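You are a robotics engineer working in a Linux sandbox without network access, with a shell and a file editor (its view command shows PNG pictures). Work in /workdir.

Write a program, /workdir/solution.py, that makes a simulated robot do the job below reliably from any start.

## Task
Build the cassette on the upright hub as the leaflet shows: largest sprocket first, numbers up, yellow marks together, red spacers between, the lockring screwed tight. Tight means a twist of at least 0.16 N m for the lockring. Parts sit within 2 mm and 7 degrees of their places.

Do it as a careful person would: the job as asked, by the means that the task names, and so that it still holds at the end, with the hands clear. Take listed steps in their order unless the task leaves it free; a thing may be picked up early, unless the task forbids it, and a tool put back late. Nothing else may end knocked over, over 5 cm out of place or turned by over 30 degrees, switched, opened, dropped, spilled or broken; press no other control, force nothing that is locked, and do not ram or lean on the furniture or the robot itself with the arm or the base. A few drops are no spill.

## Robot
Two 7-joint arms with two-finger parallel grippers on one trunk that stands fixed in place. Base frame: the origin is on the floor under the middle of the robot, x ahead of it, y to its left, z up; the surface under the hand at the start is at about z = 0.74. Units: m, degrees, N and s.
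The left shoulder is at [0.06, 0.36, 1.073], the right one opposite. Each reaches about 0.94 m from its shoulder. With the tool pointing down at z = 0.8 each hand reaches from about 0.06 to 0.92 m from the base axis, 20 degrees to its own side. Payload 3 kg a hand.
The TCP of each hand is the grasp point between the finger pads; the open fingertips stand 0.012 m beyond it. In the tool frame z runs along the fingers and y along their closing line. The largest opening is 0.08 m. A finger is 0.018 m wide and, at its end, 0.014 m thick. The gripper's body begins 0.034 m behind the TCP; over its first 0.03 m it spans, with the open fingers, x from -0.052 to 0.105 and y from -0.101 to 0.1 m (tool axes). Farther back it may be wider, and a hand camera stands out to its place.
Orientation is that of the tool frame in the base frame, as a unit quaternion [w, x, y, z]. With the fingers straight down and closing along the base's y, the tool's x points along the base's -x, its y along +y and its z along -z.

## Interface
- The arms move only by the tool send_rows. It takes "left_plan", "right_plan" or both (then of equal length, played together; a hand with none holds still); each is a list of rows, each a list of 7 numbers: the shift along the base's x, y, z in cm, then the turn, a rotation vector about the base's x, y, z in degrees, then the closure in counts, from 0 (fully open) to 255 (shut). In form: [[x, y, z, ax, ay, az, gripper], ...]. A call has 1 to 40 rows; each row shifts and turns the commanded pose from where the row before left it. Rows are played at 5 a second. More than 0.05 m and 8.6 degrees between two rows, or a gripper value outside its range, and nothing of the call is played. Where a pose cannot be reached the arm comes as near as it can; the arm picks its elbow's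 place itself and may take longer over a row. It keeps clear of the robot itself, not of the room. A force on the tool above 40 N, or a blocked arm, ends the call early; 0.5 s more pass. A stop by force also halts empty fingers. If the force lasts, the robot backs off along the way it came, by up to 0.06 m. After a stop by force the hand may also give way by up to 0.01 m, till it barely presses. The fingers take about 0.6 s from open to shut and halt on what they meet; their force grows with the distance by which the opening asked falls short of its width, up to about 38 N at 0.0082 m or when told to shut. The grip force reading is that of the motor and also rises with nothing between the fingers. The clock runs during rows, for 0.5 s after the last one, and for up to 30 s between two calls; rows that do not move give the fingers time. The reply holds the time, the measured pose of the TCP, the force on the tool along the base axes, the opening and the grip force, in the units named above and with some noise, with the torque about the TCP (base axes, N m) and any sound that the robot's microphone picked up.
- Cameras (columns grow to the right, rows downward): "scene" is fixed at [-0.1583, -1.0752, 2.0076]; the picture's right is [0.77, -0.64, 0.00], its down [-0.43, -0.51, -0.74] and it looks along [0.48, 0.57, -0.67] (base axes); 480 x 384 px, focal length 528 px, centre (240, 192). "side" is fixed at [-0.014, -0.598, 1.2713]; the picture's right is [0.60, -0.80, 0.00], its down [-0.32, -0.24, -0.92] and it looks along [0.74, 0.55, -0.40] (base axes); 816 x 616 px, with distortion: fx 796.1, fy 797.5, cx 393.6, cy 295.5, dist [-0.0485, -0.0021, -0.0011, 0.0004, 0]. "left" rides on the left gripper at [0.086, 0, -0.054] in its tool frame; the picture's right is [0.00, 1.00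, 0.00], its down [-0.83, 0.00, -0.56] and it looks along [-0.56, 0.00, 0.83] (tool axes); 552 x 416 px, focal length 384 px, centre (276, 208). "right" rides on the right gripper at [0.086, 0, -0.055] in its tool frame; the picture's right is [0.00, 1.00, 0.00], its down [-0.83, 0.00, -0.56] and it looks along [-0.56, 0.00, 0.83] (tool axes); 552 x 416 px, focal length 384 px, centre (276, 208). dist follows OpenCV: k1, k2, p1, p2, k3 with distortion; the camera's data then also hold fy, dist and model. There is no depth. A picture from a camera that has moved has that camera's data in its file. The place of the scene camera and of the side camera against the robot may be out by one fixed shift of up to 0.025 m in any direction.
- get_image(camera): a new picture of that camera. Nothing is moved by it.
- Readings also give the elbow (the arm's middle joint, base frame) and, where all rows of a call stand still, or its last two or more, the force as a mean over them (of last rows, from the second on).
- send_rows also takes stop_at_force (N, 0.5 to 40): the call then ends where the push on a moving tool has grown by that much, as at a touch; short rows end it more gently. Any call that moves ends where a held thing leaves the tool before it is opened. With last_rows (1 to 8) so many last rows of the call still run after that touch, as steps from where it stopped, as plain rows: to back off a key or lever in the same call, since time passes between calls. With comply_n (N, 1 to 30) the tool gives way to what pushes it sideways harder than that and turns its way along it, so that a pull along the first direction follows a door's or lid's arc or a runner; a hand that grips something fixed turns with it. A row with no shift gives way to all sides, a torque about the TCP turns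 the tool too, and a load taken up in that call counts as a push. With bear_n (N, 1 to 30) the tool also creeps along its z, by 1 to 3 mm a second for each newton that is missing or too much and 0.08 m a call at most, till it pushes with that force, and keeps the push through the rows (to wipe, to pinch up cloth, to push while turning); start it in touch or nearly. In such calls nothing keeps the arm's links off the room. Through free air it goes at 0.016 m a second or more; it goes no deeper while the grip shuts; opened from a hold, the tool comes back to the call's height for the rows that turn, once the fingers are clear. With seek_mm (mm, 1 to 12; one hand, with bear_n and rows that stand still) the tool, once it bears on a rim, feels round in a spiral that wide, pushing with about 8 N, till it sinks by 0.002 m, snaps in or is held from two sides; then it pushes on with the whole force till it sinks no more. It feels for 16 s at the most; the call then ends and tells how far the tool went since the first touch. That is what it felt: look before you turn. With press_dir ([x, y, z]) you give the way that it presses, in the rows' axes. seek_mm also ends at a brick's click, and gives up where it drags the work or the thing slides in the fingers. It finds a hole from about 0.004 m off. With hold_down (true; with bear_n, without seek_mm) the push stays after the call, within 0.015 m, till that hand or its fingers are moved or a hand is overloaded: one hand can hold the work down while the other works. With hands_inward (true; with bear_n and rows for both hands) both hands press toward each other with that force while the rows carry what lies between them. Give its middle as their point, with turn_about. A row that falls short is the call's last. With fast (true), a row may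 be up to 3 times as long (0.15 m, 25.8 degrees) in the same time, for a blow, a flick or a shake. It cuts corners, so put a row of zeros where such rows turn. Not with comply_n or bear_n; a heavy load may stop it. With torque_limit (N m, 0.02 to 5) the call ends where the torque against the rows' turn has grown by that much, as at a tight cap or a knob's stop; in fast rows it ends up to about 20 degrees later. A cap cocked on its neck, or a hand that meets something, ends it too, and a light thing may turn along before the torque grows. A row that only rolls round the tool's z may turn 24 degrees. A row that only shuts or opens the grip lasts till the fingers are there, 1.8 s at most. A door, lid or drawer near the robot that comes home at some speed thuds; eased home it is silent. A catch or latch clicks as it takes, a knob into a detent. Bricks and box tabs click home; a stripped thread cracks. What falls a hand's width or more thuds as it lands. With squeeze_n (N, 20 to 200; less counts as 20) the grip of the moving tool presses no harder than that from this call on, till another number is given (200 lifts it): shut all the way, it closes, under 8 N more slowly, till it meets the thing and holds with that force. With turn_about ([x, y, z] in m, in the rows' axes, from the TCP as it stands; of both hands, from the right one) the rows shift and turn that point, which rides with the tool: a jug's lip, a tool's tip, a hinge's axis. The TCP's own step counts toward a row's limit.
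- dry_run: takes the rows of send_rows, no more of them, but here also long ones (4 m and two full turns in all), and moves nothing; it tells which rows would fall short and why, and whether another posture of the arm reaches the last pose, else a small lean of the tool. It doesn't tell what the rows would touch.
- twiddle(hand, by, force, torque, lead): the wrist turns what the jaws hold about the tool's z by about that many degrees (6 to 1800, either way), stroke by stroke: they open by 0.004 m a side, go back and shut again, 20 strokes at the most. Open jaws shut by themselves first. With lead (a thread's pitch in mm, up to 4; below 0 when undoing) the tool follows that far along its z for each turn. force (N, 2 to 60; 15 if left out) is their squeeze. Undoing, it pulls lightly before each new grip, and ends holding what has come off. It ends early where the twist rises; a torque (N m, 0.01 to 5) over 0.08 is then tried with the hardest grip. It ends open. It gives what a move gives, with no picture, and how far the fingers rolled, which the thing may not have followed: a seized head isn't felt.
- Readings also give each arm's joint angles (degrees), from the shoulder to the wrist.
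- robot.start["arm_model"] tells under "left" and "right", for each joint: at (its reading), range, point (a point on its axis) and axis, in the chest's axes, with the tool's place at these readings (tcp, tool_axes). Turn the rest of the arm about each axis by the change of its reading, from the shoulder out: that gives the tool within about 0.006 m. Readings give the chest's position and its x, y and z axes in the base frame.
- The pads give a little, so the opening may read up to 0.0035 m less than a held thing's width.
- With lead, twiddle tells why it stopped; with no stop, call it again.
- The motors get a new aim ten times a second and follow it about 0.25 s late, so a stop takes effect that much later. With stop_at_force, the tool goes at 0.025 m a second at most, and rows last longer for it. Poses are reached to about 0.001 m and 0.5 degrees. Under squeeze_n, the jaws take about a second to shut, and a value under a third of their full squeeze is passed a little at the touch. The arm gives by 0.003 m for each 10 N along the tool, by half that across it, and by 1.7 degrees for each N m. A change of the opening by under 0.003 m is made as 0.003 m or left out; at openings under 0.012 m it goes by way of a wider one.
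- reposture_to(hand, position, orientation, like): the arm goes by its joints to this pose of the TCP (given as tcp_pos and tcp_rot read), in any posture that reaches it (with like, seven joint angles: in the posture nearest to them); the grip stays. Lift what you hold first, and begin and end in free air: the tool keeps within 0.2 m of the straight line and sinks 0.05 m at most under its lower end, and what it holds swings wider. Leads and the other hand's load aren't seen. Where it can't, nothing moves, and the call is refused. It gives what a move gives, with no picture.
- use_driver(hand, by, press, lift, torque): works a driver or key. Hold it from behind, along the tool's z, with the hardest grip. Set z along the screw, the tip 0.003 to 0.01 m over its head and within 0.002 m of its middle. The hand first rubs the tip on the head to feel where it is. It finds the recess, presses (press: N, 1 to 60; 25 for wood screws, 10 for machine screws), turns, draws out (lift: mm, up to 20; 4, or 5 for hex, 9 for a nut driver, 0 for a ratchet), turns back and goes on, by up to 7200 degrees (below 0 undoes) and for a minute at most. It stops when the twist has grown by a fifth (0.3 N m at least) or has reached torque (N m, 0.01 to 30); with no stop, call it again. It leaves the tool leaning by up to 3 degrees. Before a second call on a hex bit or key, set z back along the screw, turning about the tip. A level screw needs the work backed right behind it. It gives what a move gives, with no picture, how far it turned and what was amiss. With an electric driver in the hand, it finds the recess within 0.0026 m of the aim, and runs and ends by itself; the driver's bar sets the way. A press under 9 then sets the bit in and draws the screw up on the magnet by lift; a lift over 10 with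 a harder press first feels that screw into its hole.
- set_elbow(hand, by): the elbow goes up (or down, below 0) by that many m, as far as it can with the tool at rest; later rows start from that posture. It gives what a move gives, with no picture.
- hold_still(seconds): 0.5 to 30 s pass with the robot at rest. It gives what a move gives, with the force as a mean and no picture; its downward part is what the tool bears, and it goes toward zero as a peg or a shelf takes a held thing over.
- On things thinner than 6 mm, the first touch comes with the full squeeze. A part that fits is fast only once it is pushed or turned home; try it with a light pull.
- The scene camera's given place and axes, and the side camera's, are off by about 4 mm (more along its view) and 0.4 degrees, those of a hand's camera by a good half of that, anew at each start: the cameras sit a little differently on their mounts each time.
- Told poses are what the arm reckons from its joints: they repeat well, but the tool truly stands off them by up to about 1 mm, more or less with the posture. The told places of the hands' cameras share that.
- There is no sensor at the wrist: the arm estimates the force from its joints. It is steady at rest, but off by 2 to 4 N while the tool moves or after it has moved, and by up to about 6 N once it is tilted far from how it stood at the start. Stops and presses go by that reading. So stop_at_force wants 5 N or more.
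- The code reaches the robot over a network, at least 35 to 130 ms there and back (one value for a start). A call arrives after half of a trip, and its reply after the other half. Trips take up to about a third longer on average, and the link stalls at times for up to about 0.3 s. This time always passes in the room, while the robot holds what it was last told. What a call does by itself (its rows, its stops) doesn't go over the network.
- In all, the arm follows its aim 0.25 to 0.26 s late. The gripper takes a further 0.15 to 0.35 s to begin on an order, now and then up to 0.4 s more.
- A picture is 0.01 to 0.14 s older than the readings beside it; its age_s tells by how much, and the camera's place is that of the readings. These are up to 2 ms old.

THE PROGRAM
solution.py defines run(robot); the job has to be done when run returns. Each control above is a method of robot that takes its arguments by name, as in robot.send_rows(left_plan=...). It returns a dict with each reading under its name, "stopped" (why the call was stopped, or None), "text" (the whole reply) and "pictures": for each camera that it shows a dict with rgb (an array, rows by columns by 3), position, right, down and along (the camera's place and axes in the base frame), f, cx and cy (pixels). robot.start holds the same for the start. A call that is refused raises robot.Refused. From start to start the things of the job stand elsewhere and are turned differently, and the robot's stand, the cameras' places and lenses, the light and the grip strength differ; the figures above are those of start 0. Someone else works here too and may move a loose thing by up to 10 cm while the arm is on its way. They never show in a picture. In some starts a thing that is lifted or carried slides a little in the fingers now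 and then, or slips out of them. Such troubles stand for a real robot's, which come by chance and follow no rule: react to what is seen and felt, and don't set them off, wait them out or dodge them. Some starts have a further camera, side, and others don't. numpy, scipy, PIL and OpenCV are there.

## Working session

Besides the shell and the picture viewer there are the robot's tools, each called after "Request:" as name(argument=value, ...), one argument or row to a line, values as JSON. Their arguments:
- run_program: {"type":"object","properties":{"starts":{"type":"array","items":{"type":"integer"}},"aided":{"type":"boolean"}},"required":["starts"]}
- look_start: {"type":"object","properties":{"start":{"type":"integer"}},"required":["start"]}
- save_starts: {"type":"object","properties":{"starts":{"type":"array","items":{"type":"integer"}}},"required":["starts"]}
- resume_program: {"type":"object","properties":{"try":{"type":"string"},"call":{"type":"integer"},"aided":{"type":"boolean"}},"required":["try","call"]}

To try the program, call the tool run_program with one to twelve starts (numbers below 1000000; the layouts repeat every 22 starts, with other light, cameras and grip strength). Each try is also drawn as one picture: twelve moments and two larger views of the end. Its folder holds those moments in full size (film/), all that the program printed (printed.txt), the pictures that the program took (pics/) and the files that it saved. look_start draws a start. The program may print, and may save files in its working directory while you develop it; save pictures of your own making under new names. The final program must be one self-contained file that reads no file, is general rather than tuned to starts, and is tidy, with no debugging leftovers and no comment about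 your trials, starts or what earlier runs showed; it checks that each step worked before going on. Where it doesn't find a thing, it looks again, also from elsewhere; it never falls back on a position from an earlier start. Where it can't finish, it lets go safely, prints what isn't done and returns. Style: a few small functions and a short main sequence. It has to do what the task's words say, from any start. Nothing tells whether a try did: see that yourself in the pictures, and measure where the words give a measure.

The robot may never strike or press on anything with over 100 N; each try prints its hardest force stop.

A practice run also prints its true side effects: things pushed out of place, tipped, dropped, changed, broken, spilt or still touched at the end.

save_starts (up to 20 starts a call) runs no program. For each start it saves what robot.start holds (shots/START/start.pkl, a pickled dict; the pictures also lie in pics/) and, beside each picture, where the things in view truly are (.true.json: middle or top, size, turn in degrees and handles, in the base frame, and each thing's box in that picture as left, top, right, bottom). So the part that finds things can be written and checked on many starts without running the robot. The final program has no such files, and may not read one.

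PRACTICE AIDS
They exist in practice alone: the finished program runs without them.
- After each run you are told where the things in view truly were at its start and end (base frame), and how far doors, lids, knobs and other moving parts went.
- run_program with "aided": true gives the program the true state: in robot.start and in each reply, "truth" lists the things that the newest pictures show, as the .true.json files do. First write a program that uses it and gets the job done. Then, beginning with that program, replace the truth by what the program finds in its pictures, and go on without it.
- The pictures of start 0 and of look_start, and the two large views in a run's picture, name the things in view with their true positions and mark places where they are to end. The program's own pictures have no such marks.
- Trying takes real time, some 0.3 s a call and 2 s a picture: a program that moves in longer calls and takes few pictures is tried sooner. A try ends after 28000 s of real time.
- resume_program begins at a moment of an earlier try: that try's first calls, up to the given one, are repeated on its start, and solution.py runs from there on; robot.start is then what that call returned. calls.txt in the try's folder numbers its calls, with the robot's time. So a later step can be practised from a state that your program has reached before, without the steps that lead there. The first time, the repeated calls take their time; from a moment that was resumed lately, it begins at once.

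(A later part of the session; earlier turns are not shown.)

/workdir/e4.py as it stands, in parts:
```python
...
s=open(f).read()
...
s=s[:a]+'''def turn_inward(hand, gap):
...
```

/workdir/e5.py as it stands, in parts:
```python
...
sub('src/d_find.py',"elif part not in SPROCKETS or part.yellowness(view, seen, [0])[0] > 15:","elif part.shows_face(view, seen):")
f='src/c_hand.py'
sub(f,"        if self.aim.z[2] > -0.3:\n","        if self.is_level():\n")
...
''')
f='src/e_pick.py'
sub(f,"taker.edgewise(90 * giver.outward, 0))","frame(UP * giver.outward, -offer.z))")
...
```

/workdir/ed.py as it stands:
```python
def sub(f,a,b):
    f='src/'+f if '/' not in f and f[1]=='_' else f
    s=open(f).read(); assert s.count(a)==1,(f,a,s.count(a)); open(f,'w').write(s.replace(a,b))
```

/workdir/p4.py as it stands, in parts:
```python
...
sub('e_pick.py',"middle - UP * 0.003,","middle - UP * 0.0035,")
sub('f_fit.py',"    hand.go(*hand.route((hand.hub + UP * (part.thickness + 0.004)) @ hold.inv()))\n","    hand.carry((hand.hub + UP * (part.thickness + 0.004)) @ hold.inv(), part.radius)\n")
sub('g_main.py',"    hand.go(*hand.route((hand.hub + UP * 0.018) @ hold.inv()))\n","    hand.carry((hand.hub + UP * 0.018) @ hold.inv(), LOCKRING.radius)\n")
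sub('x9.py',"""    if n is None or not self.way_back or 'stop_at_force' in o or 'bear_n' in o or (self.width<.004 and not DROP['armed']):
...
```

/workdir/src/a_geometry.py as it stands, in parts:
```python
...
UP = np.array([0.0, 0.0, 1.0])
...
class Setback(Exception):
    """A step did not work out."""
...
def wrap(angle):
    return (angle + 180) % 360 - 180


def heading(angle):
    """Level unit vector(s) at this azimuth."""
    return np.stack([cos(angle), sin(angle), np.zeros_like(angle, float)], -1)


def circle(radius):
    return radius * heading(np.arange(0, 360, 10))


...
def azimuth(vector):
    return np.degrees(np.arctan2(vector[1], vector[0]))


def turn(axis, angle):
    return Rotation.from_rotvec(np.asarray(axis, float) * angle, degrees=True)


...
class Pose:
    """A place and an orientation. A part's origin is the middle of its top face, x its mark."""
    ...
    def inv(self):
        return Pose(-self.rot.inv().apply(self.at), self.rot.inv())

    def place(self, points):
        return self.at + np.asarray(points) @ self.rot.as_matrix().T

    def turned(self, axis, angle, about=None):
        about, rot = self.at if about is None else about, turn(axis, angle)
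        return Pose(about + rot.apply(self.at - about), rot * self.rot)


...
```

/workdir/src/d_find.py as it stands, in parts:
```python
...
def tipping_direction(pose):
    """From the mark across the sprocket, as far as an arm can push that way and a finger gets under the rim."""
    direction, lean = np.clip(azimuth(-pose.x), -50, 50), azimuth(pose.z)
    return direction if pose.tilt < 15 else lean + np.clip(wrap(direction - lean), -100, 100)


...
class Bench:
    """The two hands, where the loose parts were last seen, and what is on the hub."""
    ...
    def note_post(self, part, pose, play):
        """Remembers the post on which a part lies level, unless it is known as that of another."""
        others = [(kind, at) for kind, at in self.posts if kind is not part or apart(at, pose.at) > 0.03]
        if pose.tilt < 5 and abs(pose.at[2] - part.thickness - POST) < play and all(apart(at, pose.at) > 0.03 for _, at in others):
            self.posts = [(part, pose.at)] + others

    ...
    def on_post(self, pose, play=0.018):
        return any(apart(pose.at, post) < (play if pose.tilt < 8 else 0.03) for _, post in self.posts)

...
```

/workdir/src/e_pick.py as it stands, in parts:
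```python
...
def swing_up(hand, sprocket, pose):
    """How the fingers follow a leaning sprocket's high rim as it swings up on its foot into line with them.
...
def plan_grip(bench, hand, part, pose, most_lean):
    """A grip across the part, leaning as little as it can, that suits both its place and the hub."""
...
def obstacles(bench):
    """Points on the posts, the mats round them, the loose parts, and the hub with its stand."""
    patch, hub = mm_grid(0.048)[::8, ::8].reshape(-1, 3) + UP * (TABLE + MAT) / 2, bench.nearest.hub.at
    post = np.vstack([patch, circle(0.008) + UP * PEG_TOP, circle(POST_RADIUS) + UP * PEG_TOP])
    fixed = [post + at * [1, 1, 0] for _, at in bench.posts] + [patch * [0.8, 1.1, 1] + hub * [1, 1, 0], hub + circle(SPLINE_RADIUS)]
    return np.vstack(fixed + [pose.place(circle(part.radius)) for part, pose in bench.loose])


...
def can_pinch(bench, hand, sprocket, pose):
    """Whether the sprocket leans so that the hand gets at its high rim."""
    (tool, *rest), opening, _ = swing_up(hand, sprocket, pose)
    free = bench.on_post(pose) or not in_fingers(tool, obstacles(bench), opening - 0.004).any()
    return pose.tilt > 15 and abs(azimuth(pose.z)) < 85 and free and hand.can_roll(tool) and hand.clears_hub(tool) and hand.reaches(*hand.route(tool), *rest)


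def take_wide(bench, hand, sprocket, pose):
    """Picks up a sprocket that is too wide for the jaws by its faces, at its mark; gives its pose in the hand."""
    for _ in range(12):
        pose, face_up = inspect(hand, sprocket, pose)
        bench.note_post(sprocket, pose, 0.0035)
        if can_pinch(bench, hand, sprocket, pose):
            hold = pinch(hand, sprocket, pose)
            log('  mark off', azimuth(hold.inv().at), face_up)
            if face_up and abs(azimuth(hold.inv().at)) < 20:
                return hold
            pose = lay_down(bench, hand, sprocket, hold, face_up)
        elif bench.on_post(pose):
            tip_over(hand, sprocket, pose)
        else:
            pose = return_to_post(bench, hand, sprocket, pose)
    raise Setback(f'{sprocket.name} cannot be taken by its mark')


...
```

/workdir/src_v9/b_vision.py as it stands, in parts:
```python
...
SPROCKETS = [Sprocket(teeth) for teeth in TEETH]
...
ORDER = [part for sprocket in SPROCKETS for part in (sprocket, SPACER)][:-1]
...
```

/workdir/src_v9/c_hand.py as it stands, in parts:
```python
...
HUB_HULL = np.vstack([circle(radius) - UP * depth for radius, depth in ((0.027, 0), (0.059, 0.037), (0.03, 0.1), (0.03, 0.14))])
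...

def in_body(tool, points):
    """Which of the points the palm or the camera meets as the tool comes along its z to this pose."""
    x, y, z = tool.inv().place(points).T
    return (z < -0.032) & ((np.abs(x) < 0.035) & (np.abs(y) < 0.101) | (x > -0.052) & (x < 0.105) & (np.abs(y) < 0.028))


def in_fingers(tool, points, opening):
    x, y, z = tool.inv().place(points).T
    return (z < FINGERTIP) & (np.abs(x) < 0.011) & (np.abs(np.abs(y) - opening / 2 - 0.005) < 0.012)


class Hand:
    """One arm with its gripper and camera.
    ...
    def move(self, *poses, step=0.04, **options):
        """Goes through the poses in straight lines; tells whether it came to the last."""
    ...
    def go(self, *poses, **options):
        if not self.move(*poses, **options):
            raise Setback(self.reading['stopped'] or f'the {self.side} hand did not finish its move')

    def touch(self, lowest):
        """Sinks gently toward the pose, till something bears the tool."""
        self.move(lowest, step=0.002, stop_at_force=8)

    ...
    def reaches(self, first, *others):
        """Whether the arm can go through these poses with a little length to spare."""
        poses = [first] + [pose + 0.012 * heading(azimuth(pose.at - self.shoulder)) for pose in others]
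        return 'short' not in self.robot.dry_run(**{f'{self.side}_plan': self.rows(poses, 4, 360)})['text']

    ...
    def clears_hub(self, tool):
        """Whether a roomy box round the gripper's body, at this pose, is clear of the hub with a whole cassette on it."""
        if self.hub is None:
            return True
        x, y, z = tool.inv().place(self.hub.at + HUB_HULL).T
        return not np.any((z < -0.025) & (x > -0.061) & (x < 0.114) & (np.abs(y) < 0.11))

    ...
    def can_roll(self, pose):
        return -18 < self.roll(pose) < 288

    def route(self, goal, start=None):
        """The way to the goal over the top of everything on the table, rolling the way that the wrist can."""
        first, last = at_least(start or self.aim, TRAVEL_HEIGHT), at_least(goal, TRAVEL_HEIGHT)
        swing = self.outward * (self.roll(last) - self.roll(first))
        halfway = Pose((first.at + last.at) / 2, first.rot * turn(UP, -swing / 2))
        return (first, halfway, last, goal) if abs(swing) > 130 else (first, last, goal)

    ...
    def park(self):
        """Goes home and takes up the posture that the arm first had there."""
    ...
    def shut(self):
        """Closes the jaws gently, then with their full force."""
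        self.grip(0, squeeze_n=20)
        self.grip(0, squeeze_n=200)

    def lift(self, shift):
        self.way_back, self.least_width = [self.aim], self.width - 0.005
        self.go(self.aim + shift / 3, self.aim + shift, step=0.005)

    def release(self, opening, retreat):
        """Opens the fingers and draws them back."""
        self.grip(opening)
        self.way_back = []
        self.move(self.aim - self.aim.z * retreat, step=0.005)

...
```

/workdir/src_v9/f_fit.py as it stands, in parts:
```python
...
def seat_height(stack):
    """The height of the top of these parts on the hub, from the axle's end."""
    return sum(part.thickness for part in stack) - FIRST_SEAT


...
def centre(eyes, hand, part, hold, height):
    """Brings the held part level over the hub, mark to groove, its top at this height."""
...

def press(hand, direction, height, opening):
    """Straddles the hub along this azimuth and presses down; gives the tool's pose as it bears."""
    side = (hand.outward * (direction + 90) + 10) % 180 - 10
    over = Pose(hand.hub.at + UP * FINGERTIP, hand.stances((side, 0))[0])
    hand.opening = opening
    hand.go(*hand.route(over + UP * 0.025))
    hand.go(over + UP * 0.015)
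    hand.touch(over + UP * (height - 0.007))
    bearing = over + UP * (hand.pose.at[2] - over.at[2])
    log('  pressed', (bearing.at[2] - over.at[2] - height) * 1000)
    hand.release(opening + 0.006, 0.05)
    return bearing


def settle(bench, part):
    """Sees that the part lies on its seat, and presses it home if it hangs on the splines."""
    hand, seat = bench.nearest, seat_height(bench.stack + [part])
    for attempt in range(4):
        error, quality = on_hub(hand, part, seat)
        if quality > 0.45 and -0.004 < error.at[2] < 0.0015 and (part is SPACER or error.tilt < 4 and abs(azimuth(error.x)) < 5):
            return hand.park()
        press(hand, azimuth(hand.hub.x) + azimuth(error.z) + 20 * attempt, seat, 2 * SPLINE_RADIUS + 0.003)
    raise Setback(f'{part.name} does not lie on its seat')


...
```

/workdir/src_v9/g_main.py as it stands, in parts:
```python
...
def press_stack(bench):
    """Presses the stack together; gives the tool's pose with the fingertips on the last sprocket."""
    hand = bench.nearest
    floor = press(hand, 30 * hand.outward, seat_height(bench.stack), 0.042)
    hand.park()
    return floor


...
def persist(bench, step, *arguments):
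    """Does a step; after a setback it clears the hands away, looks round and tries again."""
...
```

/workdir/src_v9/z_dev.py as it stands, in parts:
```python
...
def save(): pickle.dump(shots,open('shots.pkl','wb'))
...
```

```bash
cd /workdir && for k in 40 41 42 43 44 47 48 49; do echo "== $k $(grep 'TW.*twist' runs/057_start$k/log.txt | cut -c1-90) $(grep 'SEAT lockring' runs/057_start$k/log.txt | tail -1)"; done; for k in 41 48; do echo "--- $k"; grep -B7 -A9 "SETBACK" runs/057_start$k/log.txt | grep -v "ELBOW\|sight" | cut -c1-150; done
```

```text
== 40 TW 0.0024 [ 0.24 -1.1   1.2 ] the twist at the wrist rose to the torque asked for [158]SEAT lockring [-0.11 -0.11  0.24] yaw 0.4 tilt 0.8 -2 0.88
== 41 TW 0.0024 [0.23 0.89 1.6 ] the twist at the wrist rose to the torque asked for [168]SEAT lockring [-0.18 -0.12  0.54] yaw -0.0 tilt 0.3 170 0.9
== 42 TW 0.0024 [-0.86  0.61  1.4 ] the twist at the wrist rose to the torque asked for [143]SEAT lockring [-0.54 -0.02 -0.13] yaw 0.0 tilt 1.0 92 0.92
== 43 TW 0.0024 [0.58 0.06 2.7 ] the twist at the wrist rose to the torque asked for [152]SEAT lockring [-0.55 -0.14 -0.28] yaw -0.1 tilt 0.7 -144 0.95
== 44 TW 0.0024 [0.26 0.01 1.3 ] the twist at the wrist rose to the torque asked for [144]SEAT lockring [-0.86 -0.09 -1.18] yaw 0.8 tilt 0.6 53 0.97
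== 47 TW 0.0024 [0.94 0.17 3.  ] the twist at the wrist rose to the torque asked for [176]SEAT lockring [-0.11 -0.01  0.62] yaw 1.0 tilt 0.7 89 0.95
== 48 TW 0.0024 [-0.14  0.2   2.  ] the twist at the wrist rose to the torque asked for [164]SEAT lockring [-0.59 -0.03 -0.36] yaw 0.0 tilt 0.7 169 0.97
== 49 TW 0.0024 [-0.59 -0.79  1.9 ] the twist at the wrist rose to the torque asked for [147]SEAT lockring [-0.68 -0.22 -0.52] yaw 0.4 tilt 1.3 139 0.95
--- 41
[134]inspect sprocket 12 [727.98 393.   777.89] yaw 174.6 tilt 0.9@-52 1.0 [103.8]
grip sprocket 12 side 6 lean 3.0
[135]take sprocket 12 [728.97 393.31 777.48] yaw 174.6 tilt 0.0@59 0.9909
  miss [-0.18  0.3   0.73]
  gripped 0.0526
   left t=1207.5 [752.8 129.4 887.8] F[0.3, -1.1, 0.8] w0.0433   stopped in row 10 (left hand): the held thing left the tool
SLIP [752.8 129.4 887.8] yaw 4.7 tilt 177.0@9
SETBACK the left hand did not finish its move
[141][142][143]survey missing ['sprocket 12'] ['lockring [593.34  -3.4  748.34] yaw -0.0 tilt 1.9@-72']
 suspect sprocket 12 [744.87 184.81 768.19] yaw 156.4 tilt 29.9@18
[144]inspect sprocket 12 [742.66 184.6  766.21] yaw 157.0 tilt 28.7@21 1.0 [121.39]
===== sprocket 12 [742.66 184.6  766.21] yaw 157.0 tilt 28.7@21
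[145]inspect sprocket 12 [742.9  184.74 766.28] yaw 156.9 tilt 28.9@21 1.0 [129.88]
fallen grip [742.54 184.6  770.69] yaw 20.9 tilt 180.0@0 hits 0 0
--
   MISS left [1.62 0.18 2.45] 0.6276 [629.6 -66.6 755.3]
  set down [ 1.62  0.18 -3.55]
[146]inspect sprocket 12 [629.4  -68.46 742.19] yaw -40.8 tilt 0.4@72 1.0 [78.67]
fallen grip [629.4  -68.46 749.84] yaw -175.7 tilt 180.0@0 hits 0 0
   right t=1336.5 [629.3 -68.8 761.9] F[-1.2, -0.9, -0.2] w0.0663   stopped in row 4 (right hand): FORCE
  miss [-0.1  -0.34 12.06]
SETBACK something is in the way of the fingers
[152][153][154]survey missing [] ['sprocket 12 [629.56 -70.   745.27] yaw -41.0 tilt 0.5@-110', 'lockring [592.66  -3.46 748.38] yaw -0.0 tilt 2.5@-75
===== sprocket 12 [629.56 -70.   745.27] yaw -41.0 tilt 0.5@-110
[155]inspect sprocket 12 [629.25 -68.27 742.09] yaw -40.8 tilt 0.7@111 1.0 [80.18]
fallen grip [629.26 -68.28 749.71] yaw -136.6 tilt 180.0@0 hits 0 0
   right t=1390.9 [629.8 -68.4 752.4] F[-0.9, -3.4, 2.4] w0.0663   stopped in row 8 (right hand): FORCE
  miss [ 0.54 -0.12  2.69]
  gripped 0.0523 0.0539
--- 48
   right t=1246.3 [769.  -65.2 911.9] F[-1.0, -0.8, -0.3] w0.0423   stopped in row 14 (right hand): FORCE
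  pressed 0.3664
===== lockring [583.93 -88.65 748.32] yaw -0.1 tilt 3.6@-120
[149]inspect lockring [584.38 -86.74 744.67] yaw 0.0 tilt 0.0@0 0.8 
  lettering 1.0164183
grip lockring side 0 lean 0.0
[150]take lockring [580.28 -89.88 749.05] yaw 179.9 tilt 4.2@-163 0.1833
SETBACK lockring is not where it was
[157][158][159][160]survey missing [] ['lockring [ 653.8  -119.54  748.35] yaw -0.0 tilt 4.2@-137']
===== lockring [ 653.8  -119.54  748.35] yaw -0.0 tilt 4.2@-137
[161]inspect lockring [ 654.33 -117.5   744.21] yaw -0.0 tilt 0.0@0 0.8667 
  lettering 0.9799869
grip lockring side -136 lean -3.0
[162]take lockring [ 656.   -115.98  748.73] yaw 179.9 tilt 4.1@33 0.6667
  miss [ 0.03 -0.59  0.33]
```

```bash
cd /workdir && cat > t_pin.py <<'E'
import glob,re,pickle
for f in sorted(glob.glob('src/[a-y]_*.py')): exec(open(f).read())
def log(*a): pass
class R: start={f'{s}_tcp_rot':[0,0,1,0] for s in('left','right')}|{f'{s}_tcp_pos':[.6,0,1.1] for s in('left','right')}
S={s.teeth:s for s in SPROCKETS}
def margin(hand,tool):
    x,y,z=tool.inv().place(hand.hub.at+HUB_HULL).T
    d=lambda lo,hi,v:np.maximum(np.maximum(lo-v,v-hi),0)
    box=np.sqrt(d(-.052,.105,x)**2+d(-.101,.101,y)**2+d(-9,-.034,z)**2).min()
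    body=min(np.sqrt(d(-.035,.035,x)**2+d(-.101,.101,y)**2+d(-9,-.034,z)**2).min(),np.sqrt(d(-.052,.105,x)**2+d(-.028,.028,y)**2+d(-9,-.034,z)**2).min())
    return round(box*1e3,1),round(body*1e3,1)
rows=[]
for d in sorted(glob.glob('runs/0[3-5]*')):
    try: L=open(d+'/log.txt').read()
    except Exception: continue
    hubs=re.findall(r'hub \[ *([-\d.]+) +([-\d.]+) +([-\d.]+) *\]',L)
    if not hubs: continue
    L=L.split('DROP')[0].split('SLIP')[0];seen=set()
    for m in re.finditer(r'inspect sprocket (2\d) \[ *([-\d.]+) +([-\d.]+) +([-\d.]+) *\] yaw (\S+) tilt ([\d.]+)@(\S+)',L):
        t=int(m[1]);tilt=float(m[6])
        if tilt<15 or t in seen: continue
        seen.add(t);at=np.array([float(m[k]) for k in(2,3,4)])/1e3
        pose=Pose(at,turn(UP,float(m[5]))).turned(heading(float(m[7])+90),tilt)
        hand=Hand(R,'left' if t in(28,22) else 'right');hand.hub=Pose(np.array(hubs[0],float)/1e3)
        path,_,_=swing_up(hand,S[t],pose)
        rows.append((margin(hand,path[0]),hand.clears_hub(path[0]),hand.can_roll(path[0]),round(np.linalg.norm(path[-1].at-hand.shoulder),3),t,d[5:],m[7],tilt))
for r in sorted(rows)[:14]: print(r)
print();[print(r) for r in sorted(rows,key=lambda r:-r[3])[:8]]
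E
python t_pin.py
python - <<'E'
import glob,re
for d in sorted(glob.glob('/workdir/runs/0[3-5]*')):
    try: L=open(d+'/log.txt').read()
    except Exception: continue
    if '===== sprocket 12' not in L or '===== lockring' not in L: continue
    T=L[L.rindex('===== sprocket 12'):L.rindex('===== lockring')] if L.rindex('===== sprocket 12')<L.rindex('===== lockring') else ''
    r=re.findall(r'reached \[ *(\S+) +(\S+) +([-\d.]+)',T);s=re.findall(r'SEAT sprocket 12 \[ *(\S+) +(\S+) +([-\d.]+) *\] yaw \S+ tilt (\S+)',T);p=re.findall(r'pressed (\S+)',T)
    if s and p: print(d[14:],'reached',[x[2] for x in r],'seat',[(x[2],x[3]) for x in s],'pressed',p)
E
```

```text
((np.float64(0.0), np.float64(1.6)), False, np.True_, np.float64(0.741), 20, '038_start3', '-159', 30.9)
((np.float64(0.0), np.float64(4.8)), False, np.True_, np.float64(0.68), 20, '038_start4', '-140', 31.4)
((np.float64(0.8), np.float64(12.7)), False, np.True_, np.float64(0.674), 20, '039_start4', '-164', 29.1)
((np.float64(1.1), np.float64(4.3)), False, np.True_, np.float64(0.741), 20, '039_start3', '-161', 30.8)
((np.float64(5.1), np.float64(22.1)), False, np.True_, np.float64(0.872), 22, '057_start46', '25', 28.9)
((np.float64(8.0), np.float64(25.0)), False, np.True_, np.float64(0.871), 22, '042_start24', '24', 29.0)
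((np.float64(24.5), np.float64(28.8)), True, np.True_, np.float64(0.82), 22, '030_start15', '25', 29.3)
((np.float64(24.5), np.float64(28.8)), True, np.True_, np.float64(0.82), 22, '052_start15', '25', 29.4)
((np.float64(26.7), np.float64(30.1)), True, np.True_, np.float64(0.82), 22, '051_start15', '24', 29.2)
((np.float64(28.8), np.float64(30.1)), True, np.True_, np.float64(0.842), 22, '042_start26', '21', 29.0)
((np.float64(32.3), np.float64(33.0)), True, np.True_, np.float64(0.843), 22, '057_start48', '19', 28.9)
((np.float64(33.9), np.float64(35.5)), True, np.True_, np.float64(0.838), 22, '056_start0', '18', 29.0)
((np.float64(38.2), np.float64(38.8)), True, np.True_, np.float64(0.837), 22, '042_start22', '16', 28.5)
((np.float64(42.0), np.float64(42.1)), True, np.True_, np.float64(0.839), 22, '057_start44', '14', 28.5)

((np.float64(97.7), np.float64(97.7)), True, np.True_, np.float64(0.874), 24, '057_start45', '-2', 26.6)
((np.float64(94.1), np.float64(94.1)), True, np.True_, np.float64(0.873), 24, '042_start23', '-4', 26.7)
((np.float64(5.1), np.float64(22.1)), False, np.True_, np.float64(0.872), 22, '057_start46', '25', 28.9)
((np.float64(8.0), np.float64(25.0)), False, np.True_, np.float64(0.871), 22, '042_start24', '24', 29.0)
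((np.float64(60.9), np.float64(61.4)), True, np.True_, np.float64(0.867), 24, '042_start25', '-9', 26.6)
((np.float64(108.6), np.float64(111.0)), True, np.True_, np.float64(0.866), 24, '043_start9', '-7', 26.7)
((np.float64(112.6), np.float64(113.8)), True, np.True_, np.float64(0.866), 24, '046_start9', '-5', 26.5)
((np.float64(60.0), np.float64(60.7)), True, np.True_, np.float64(0.866), 24, '056_start3', '-10', 26.7)
030_start11 reached ['-2.19'] seat [('0.15', '0.6')] pressed ['0.0314']
030_start13 reached ['-2.08'] seat [('1.', '0.5')] pressed ['0.5867']
030_start17 reached ['-2.11'] seat [('0.4', '0.5')] pressed ['0.0518']
030_start18 reached ['-1.01'] seat [('1.68', '2.5'), ('1.55', '4.5'), ('1.57', '3.6'), ('0.79', '0.2')] pressed ['2.7126', '2.7126', '2.6126', '0.7126']
030_start19 reached ['-2.61'] seat [('0.94', '0.6')] pressed ['0.9329']
030_start20 reached ['-1.8'] seat [('0.78', '0.7')] pressed ['0.6861']
030_start21 reached ['-3.08'] seat [('0.26', '0.6')] pressed ['0.1278']
042_start22 reached ['-2.1'] seat [('0.55', '0.3')] pressed ['0.216']
042_start23 reached ['-1.11', '-1.91'] seat [('1.47', '4.2'), ('0.64', '1.1')] pressed ['1.3369', '-0.8631']
042_start24 reached ['-1.67'] seat [('-0.57', '0.7')] pressed ['0.3784']
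042_start25 reached ['-1.59', '-2.82'] seat [('0.08', '1.1')] pressed ['-1.0209']
042_start26 reached ['-2.19'] seat [('0.92', '0.4')] pressed ['0.6144']
042_start27 reached ['-1.75'] seat [('1.71', '2.7'), ('1.08', '0.5')] pressed ['1.5386', '-0.5614']
042_start28 reached ['-1.56'] seat [('0.28', '0.5')] pressed ['0.4981']
042_start29 reached ['-1.88'] seat [('0.82', '0.6')] pressed ['0.4455']
043_start10 reached ['-6.36'] seat [('2.17', '5.7'), ('1.56', '5.3'), ('3.96', '1.6'), ('3.01', '2.8'), ('-2.74', '5.0'), ('0.75', '3.3')] pressed ['3.3261', '3.4261', '3.2261', '3.2261', '5.0261']
043_start12 reached ['-5.94'] seat [('10.7', '23.2'), ('14.89', '20.6'), ('16.32', '23.5'), ('10.25', '24.9'), ('-0.99', '1.3'), ('11.74', '23.5')] pressed ['-3.4059', '-2.9059', '-3.1059', '-3.4059', '-1.4059']
047_start10 reached ['-1.85', '-4.22'] seat [('1.98', '1.4'), ('7.6', '9.1'), ('9.72', '8.5'), ('0.2', '1.2'), ('3.09', '4.0')] pressed ['-0.2484', '-0.2484', '-0.2484', '-0.0484', '1.3516']
047_start12 reached ['-2.16', '-4.39'] seat [('-0.02', '0.7')] pressed ['-0.0681']
048_start32 reached ['-1.44', '-2.93'] seat [('1.09', '0.2')] pressed ['-0.2028']
048_start33 reached ['-1.99'] seat [('1.21', '0.6')] pressed ['0.8816']
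048_start34 reached ['-0.76', '-2.35'] seat [('1.17', '0.9')] pressed ['-0.1355']
048_start35 reached ['-2.15'] seat [('0.06', '0.3')] pressed ['0.5171']
049_start12 reached ['-1.63', '-2.23'] seat [('0.7', '0.7')] pressed ['-0.3093']
049_start13 reached [] seat [('14.2', '22.8'), ('2.5', '10.4'), ('2.46', '26.6'), ('6.23', '28.0')] pressed ['5.874']
049_start14 reached ['-5.7'] seat [('0.36', '0.1')] pressed ['0.4674']
050_start15 reached ['-1.01', '-5.44'] seat [('0.01', '1.2')] pressed ['-0.0734']
051_start14 reached ['-2.59'] seat [('0.52', '0.3')] pressed ['0.1564']
051_start15 reached ['-6.61'] seat [('0.3', '0.2')] pressed ['-0.0375']
051_start16 reached ['-2.7'] seat [('0.94', '0.6')] pressed ['0.3038']
052_start15 reached [] seat [('0.27', '1.2'), ('0.22', '1.3')] pressed ['-0.0966']
052_start16 reached ['-3.34', '-5.96'] seat [('0.18', '0.4')] pressed ['0.2541']
052_start17 reached ['-5.9'] seat [('-0.16', '1.1')] pressed ['-0.1057']
052_start18 reached ['-6.47'] seat [('-0.16', '0.5')] pressed ['0.6799']
054_start1 reached ['-6.24'] seat [('18.8', '20.9'), ('0.6', '1.0'), ('-0.97', '0.6')] pressed ['-0.7861', '-0.4861']
056_start0 reached ['-1.75'] seat [('0.38', '0.3')] pressed ['0.0108']
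056_start11 reached ['-2.07'] seat [('0.48', '0.4')] pressed ['0.3553']
056_start14 reached ['-1.3'] seat [('0.07', '0.3')] pressed ['0.487']
056_start19 reached ['-2.67'] seat [('0.85', '0.9')] pressed ['0.7237']
056_start3 reached ['-1.63', '-2.6'] seat [('0.21', '1.0')] pressed ['-0.2952']
056_start7 reached ['-2.65'] seat [('-0.12', '0.9')] pressed ['0.5341']
057_start40 reached ['-2.64'] seat [('0.47', '0.4')] pressed ['0.6208']
057_start41 reached ['-2.23'] seat [('0.83', '0.5')] pressed ['0.4937']
057_start42 reached ['-1.78'] seat [('0.2', '0.3')] pressed ['0.923']
057_start43 reached ['-2.24'] seat [('-0.27', '0.6')] pressed ['0.6472']
057_start44 reached ['-1.56'] seat [('1.16', '3.3')] pressed ['2.5005']
057_start45 reached ['-1.83'] seat [('1.37', '3.2')] pressed ['2.1039']
057_start47 reached ['-2.07'] seat [('1.29', '0.2')] pressed ['0.0191']
057_start48 reached ['-1.72'] seat [('0.57', '0.6')] pressed ['0.3664']
057_start49 reached ['-1.17', '-2.18'] seat [('1.76', '0.2'), ('0.36', '0.4')] pressed ['-0.1883', '-0.1883']
```

```bash
cd /workdir && python - <<'E'
import glob,re,collections,numpy as np
D=collections.defaultdict(list)
for d in sorted(glob.glob('runs/030*')+glob.glob('runs/04[28]*')+glob.glob('runs/05[67]*')):
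    try: L=open(d+'/log.txt').read()
    except Exception: continue
    for B in L.split('=====')[1:]:
        s=re.findall(r'SEAT (sprocket \d+|spacer) \[ *(\S+) +(\S+) +([-\d.]+) *\] yaw (\S+) tilt (\S+)',B)
        if s and 'SETBACK' not in B: n,x,y,z,yaw,t=s[-1];D[n].append((float(z),float(t),abs(float(yaw)),np.hypot(float(x),float(y)),len(s)))
for n in sorted(D):
    a=np.array(D[n]);print(f'{n:12}',len(a),'z',np.percentile(a[:,0],[0,50,100]).round(1),'tilt top',np.sort(a[:,1])[-4:],'yaw top',np.sort(a[:,2])[-3:],'xy',a[:,3].max().round(1),'pressed',(a[:,4]>1).sum(),'max looks',a[:,4].max())
E
grep -h -A8 "===== sprocket 20" runs/056_start14/log.txt >/dev/null; for d in runs/056_start14 runs/057_start43; do awk '/===== sprocket 20/{f=1} /===== sprocket 18/{f=0} f' $d/log.txt | grep "SEAT\|pressed\|reached" | cut -c1-120; done
```

```text
spacer       282 z [-4.  -0.8  1.1] tilt top [17.7 18.5 20.3 20.8] yaw top [1.7 1.8 1.9] xy 1.9 pressed 2 max looks 3.0
sprocket 12  34 z [-0.6  0.6  1.4] tilt top [1.1 1.1 3.2 3.3] yaw top [0.8 1.2 1.5] xy 0.7 pressed 4 max looks 4.0
sprocket 14  34 z [-0.9  0.6  1.5] tilt top [0.8 0.8 0.9 1.2] yaw top [0.8 1.1 1.3] xy 0.6 pressed 1 max looks 3.0
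sprocket 16  33 z [-0.1  0.6  1.5] tilt top [0.6 0.6 0.8 0.8] yaw top [1.4 1.5 1.6] xy 0.5 pressed 9 max looks 3.0
sprocket 18  34 z [0.  0.4 1.4] tilt top [0.6 0.7 0.7 0.8] yaw top [1.1 1.3 1.7] xy 0.6 pressed 9 max looks 2.0
sprocket 20  35 z [-0.3  0.2  1.1] tilt top [0.5 0.5 0.7 0.8] yaw top [1.3 1.4 1.4] xy 0.6 pressed 34 max looks 2.0
sprocket 22  35 z [-0.9 -0.   0.8] tilt top [0.5 0.5 0.6 0.6] yaw top [1.1 1.2 1.5] xy 0.9 pressed 1 max looks 4.0
sprocket 24  36 z [-0.7 -0.2  1.4] tilt top [0.5 0.5 0.5 0.6] yaw top [1.1 1.2 1.4] xy 0.6 pressed 0 max looks 1.0
sprocket 26  37 z [-0.7 -0.3  0.6] tilt top [0.4 0.4 0.5 0.5] yaw top [1.  1.1 1.4] xy 0.6 pressed 0 max looks 1.0
sprocket 28  38 z [-1.  -0.4  0.6] tilt top [0.3 0.4 0.4 0.4] yaw top [0.6 0.8 1.1] xy 0.5 pressed 0 max looks 1.0
  reached [-0.35  0.23 -5.01] yaw -0.1 tilt 0.5@143 release -0.0037
[96]SEAT sprocket 20 [-0.   -0.21  7.69] yaw 0.9 tilt 10.0 -3 0.91
  pressed 0.527
[97]SEAT sprocket 20 [-0.11 -0.06  0.25] yaw 1.4 tilt 0.2 -122 0.83
  reached [ 0.82 -0.79 -1.9 ] yaw -0.2 tilt 0.1@-112 release -0.0136
  reached [ -0.52  -0.12 -13.31] yaw -1.3 tilt 3.2@-175 release -0.0136
[108]SEAT spacer [ 0.05 -0.27 -0.14] yaw -0.1 tilt 2.4 -136 0.9
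  reached [-0.3   0.06 -0.99] yaw 0.1 tilt 0.6@60 release -0.0037
  reached [ 0.23  0.06 -5.57] yaw 0.2 tilt 0.3@-148 release -0.0037
[97]SEAT sprocket 20 [-0.11  0.08  8.1 ] yaw 0.6 tilt 9.5 1 0.94
  pressed 0.7872
[98]SEAT sprocket 20 [-0.42  0.11 -0.07] yaw 0.3 tilt 0.3 -49 0.93
  reached [ 0.   -0.07 -5.29] yaw 0.0 tilt 0.1@-161 release -0.0132
[102]SEAT spacer [-0.57 -0.06 -0.16] yaw 0.0 tilt 1.7 141 1.0
```

```bash
cd /workdir && python - <<'E'
from ed import sub
sub('c_hand.py',"""def in_body(tool, points):
    \"\"\"Which of the points the palm or the camera meets as the tool comes along its z to this pose.\"\"\"
    x, y, z = tool.inv().place(points).T
    return (z < -0.032) & ((np.abs(x) < 0.035) & (np.abs(y) < 0.101) | (x > -0.052) & (x < 0.105) & (np.abs(y) < 0.028))
""","""def in_body(tool, points, room=0):
    \"\"\"Which of the points the palm or the camera meets as the tool comes along its z to this pose.\"\"\"
    x, y, z = tool.inv().place(points).T
    palm = (np.abs(x) < 0.035 + room) & (np.abs(y) < 0.101 + room)
    camera = (x > -0.052 - room) & (x < 0.105 + room) & (np.abs(y) < 0.028 + room)
    return (z < room - 0.032) & (palm | camera)
""")
sub('e_pick.py',"""    free = bench.on_post(pose) or not in_fingers(tool, obstacles(bench), opening - 0.004).any()
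    return pose.tilt > 15 and abs(azimuth(pose.z)) < 85 and free and hand.can_roll(tool) and hand.clears_hub(tool) and hand.reaches(*hand.route(tool), *rest)
""","""    if pose.tilt < 15 or abs(azimuth(pose.z)) > 85 or in_body(tool, hand.hub.at + HUB_HULL, 0.009).any():
        return False
    free = bench.on_post(pose) or not in_fingers(tool, obstacles(bench), opening - 0.004).any()
    return free and hand.can_roll(tool) and hand.reaches(*hand.route(tool), *rest)
""")
sub('e_pick.py',"""        bench.note_post(sprocket, pose, 0.0035)
""","""        bench.note_post(sprocket, pose, 0.0035)
        is_tipped = pose.tilt > 15 and abs(wrap(tipping_direction(pose) - azimuth(pose.z))) < 20
""")
sub('e_pick.py',"elif bench.on_post(pose):","elif bench.on_post(pose) and not is_tipped:")
sub('f_fit.py',"""def press(hand, direction, height, opening):
    \"\"\"Straddles the hub along this azimuth and presses down; gives the tool's pose as it bears.\"\"\"
""","""def press(hand, direction, height, opening, rub=0.002):
    \"\"\"Straddles the hub along this azimuth and rubs down what lies there; gives the tool's pose as it bears.\"\"\"
""")
sub('f_fit.py',"""    hand.touch(over + UP * (height - 0.007))
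""","""    hand.touch(over + UP * (height - 0.007))
    log('  touched', (hand.pose.at[2] - over.at[2] - height) * 1000)
    hand.move(*(hand.aim + shift for shift in circle(rub)[::3]), hand.aim, step=0.002, bear_n=10)
""")
sub('f_fit.py',"error.tilt < 4 and","error.tilt < 2 and")
sub('g_main.py',"""    \"\"\"Presses the stack together; gives the tool's pose with the fingertips on the last sprocket.\"\"\"
    hand = bench.nearest
    floor = press(hand, 30 * hand.outward, seat_height(bench.stack), 0.042)
    hand.park()
    return floor
""","""    \"\"\"Presses the stack together and feels its height; gives the tool's pose with the fingertips on it.\"\"\"
    hand, top = bench.nearest, seat_height(bench.stack)
    axle = press(hand, 30 * hand.outward, 0, 0.006, rub=0)
    floor = press(hand, 30 * hand.outward, top, 0.042)
    log('STACK', (floor.at[2] - axle.at[2] - top) * 1000)
    if floor.at[2] - axle.at[2] > top + 0.001:
        raise Setback('the last sprocket is not on the splines')
    hand.park()
    return floor
""")
E
cat > x13.py <<'E'

def run(robot):
    b=Bench(robot)
    try:
        persist(b,Bench.prepare)
        for part in ORDER: persist(b,fit,part)
        hand,part,top=b.nearest,SPROCKETS[-1],seat_height(ORDER)
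        for k in range(8):
            log('DROP hang',k)
            with suppress(Setback): press_stack(b)
            grip=plan_grip(b,hand,part,hand.hub+UP*top,21);tool=(hand.hub+UP*top)@grip
            hand.opening=.066;hand.go(*hand.route(tool+UP*.03));hand.go(tool+UP*.01);hand.touch(tool+UP*.0005);hand.shut();hand.lift(UP*.006)
            hold,hub=centre(hand,hand,part,grip.inv(),.001)
            hand.go(hand.aim.turned(UP,(0,0,0,0,0,0,3,-3)[k])+heading(k*100)*(.0009,.0013,.0009,.0013,.002,.002,0,0)[k],step=.002)
            hand.touch(hand.aim-UP*.005);hand.release(.062,0);hand.move(hand.aim+UP*.05,step=.01)
            try: settle(b,part)
            except Setback as e: log('SETBACK',e);hand.park()
        with suppress(Setback): press_stack(b)
        log('END')
    except Setback as e: log('GAVE UP',e)
    finally: save()
E
python mk.py x13.py
```

```text
(no output)
```

Request:
run_program(
  starts=[46,45],
)

```text
start 46: the program ran to its end; ended at 2271 s after 1274 calls; force stops 0; side effects: none; picture: runs/058_start46/film.png
truly, at the start (base frame, m): cassette sprocket middle [0.861, 0.32, 0.775], turned -65.0 degrees; cassette sprocket middle [0.87, 0.16, 0.775], turned -65.0 degrees; cassette sprocket middle [0.734, 0.341, 0.775], turned -86.0 degrees; cassette sprocket middle [0.74, 0.235, 0.775], turned -102.0 degrees; cassette sprocket middle [0.747, 0.123, 0.775], turned -118.0 degrees; spacer ring middle [0.637, 0.329, 0.775], turned -87.0 degrees; spacer ring middle [0.641, 0.255, 0.775], turned -87.0 degrees; spacer ring middle [0.645, 0.18, 0.775], turned -87.0 degrees; spacer ring middle [0.65, 0.105, 0.775], turned -87.0 degrees; cassette sprocket middle [0.848, -0.207, 0.775], turned -107.0 degrees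; cassette sprocket middle [0.823, -0.365, 0.775], turned -105.0 degrees; cassette sprocket middle [0.717, -0.197, 0.775], turned -131.0 degrees; cassette sprocket middle [0.701, -0.336, 0.775], turned -130.0 degrees; spacer ring middle [0.633, -0.14, 0.775], turned -99.0 degrees; spacer ring middle [0.621, -0.215, 0.775], turned -99.0 degrees; spacer ring middle [0.61, -0.289, 0.775], turned -99.0 degrees
truly, at the end (base frame, m): cassette sprocket middle [0.768, -0.015, 0.865], turned -90.0 degrees; cassette sprocket middle [0.768, -0.015, 0.878], turned -90.0 degrees; cassette sprocket middle [0.768, -0.015, 0.899], turned -89.0 degrees; cassette sprocket middle [0.768, -0.015, 0.886], turned -89.0 degrees; cassette sprocket middle [0.768, -0.015, 0.894], turned -91.0 degrees; spacer ring middle [0.768, -0.015, 0.871], turned -90.0 degrees; spacer ring middle [0.768, -0.015, 0.88], turned -96.0 degrees; spacer ring middle [0.768, -0.015, 0.867], turned -101.0 degrees; spacer ring middle [0.768, -0.015, 0.876], turned -83.0 degrees; cassette sprocket middle [0.768, -0.015, 0.874], turned -90.0 degrees; cassette sprocket middle [0.768, -0.015, 0.869], turned -89.0 degrees; cassette sprocket middle [0.768, -0.015, 0.882], turned -89.0 degrees; cassette sprocket middle [0.768, -0.015, 0.89], turned -89.0 degrees; spacer ring middle [0.768, -0.015, 0.888], turned -77.0 degrees; spacer ring middle [0.768, -0.015, 0.892], turned -97.0 degrees; spacer ring middle [0.768, -0.015, 0.897], turned -92.0 degrees

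start 45: the program ran to its end; ended at 2289 s after 1443 calls; force stops 0; side effects: none; picture: runs/058_start45/film.png
truly, at the start (base frame, m): cassette sprocket middle [0.873, 0.459, 0.775], turned -70.0 degrees; cassette sprocket middle [0.868, 0.299, 0.775], turned -70.0 degrees; cassette sprocket middle [0.749, 0.491, 0.775], turned -91.0 degrees; cassette sprocket middle [0.745, 0.385, 0.775], turned -107.0 degrees; cassette sprocket middle [0.742, 0.273, 0.775], turned -123.0 degrees; spacer ring middle [0.65, 0.489, 0.775], turned -92.0 degrees; spacer ring middle [0.648, 0.414, 0.775], turned -92.0 degrees; spacer ring middle [0.646, 0.339, 0.775], turned -92.0 degrees; spacer ring middle [0.644, 0.264, 0.775], turned -92.0 degrees; cassette sprocket middle [0.863, -0.127, 0.775], turned -95.0 degrees; cassette sprocket middle [0.871, -0.287, 0.775], turned -93.0 degrees; cassette sprocket middle [0.733, -0.144, 0.775], turned -119.0 degrees; cassette sprocket middle [0.746, -0.283, 0.775], turned -119.0 degrees; spacer ring middle [0.639, -0.106, 0.775], turned -87.0 degrees; spacer ring middle [0.643, -0.181, 0.775], turned -87.0 degrees; spacer ring middle [0.646, -0.256, 0.775], turned -87.0 degrees
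truly, at the end (base frame, m): cassette sprocket middle [0.768, 0.085, 0.865], turned -90.0 degrees; cassette sprocket middle [0.768, 0.085, 0.878], turned -89.0 degrees; cassette sprocket middle [0.768, 0.085, 0.899], turned -90.0 degrees; cassette sprocket middle [0.768, 0.085, 0.886], turned -90.0 degrees; cassette sprocket middle [0.768, 0.085, 0.894], turned -89.0 degrees; spacer ring middle [0.768, 0.085, 0.897], turned -89.0 degrees; spacer ring middle [0.768, 0.085, 0.884], turned -88.0 degrees; spacer ring middle [0.768, 0.085, 0.888], turned -89.0 degrees; spacer ring middle [0.768, 0.085, 0.892], turned -89.0 degrees; cassette sprocket middle [0.768, 0.085, 0.874], turned -90.0 degrees; cassette sprocket middle [0.768, 0.085, 0.869], turned -89.0 degrees; cassette sprocket middle [0.768, 0.085, 0.882], turned -89.0 degrees; cassette sprocket middle [0.768, 0.085, 0.89], turned -90.0 degrees; spacer ring middle [0.768, 0.085, 0.876], turned -89.0 degrees; spacer ring middle [0.768, 0.085, 0.871], turned -89.0 degrees; spacer ring middle [0.768, 0.085, 0.88], turned -89.0 degrees
Trying again: the right hand did not finish its move
```

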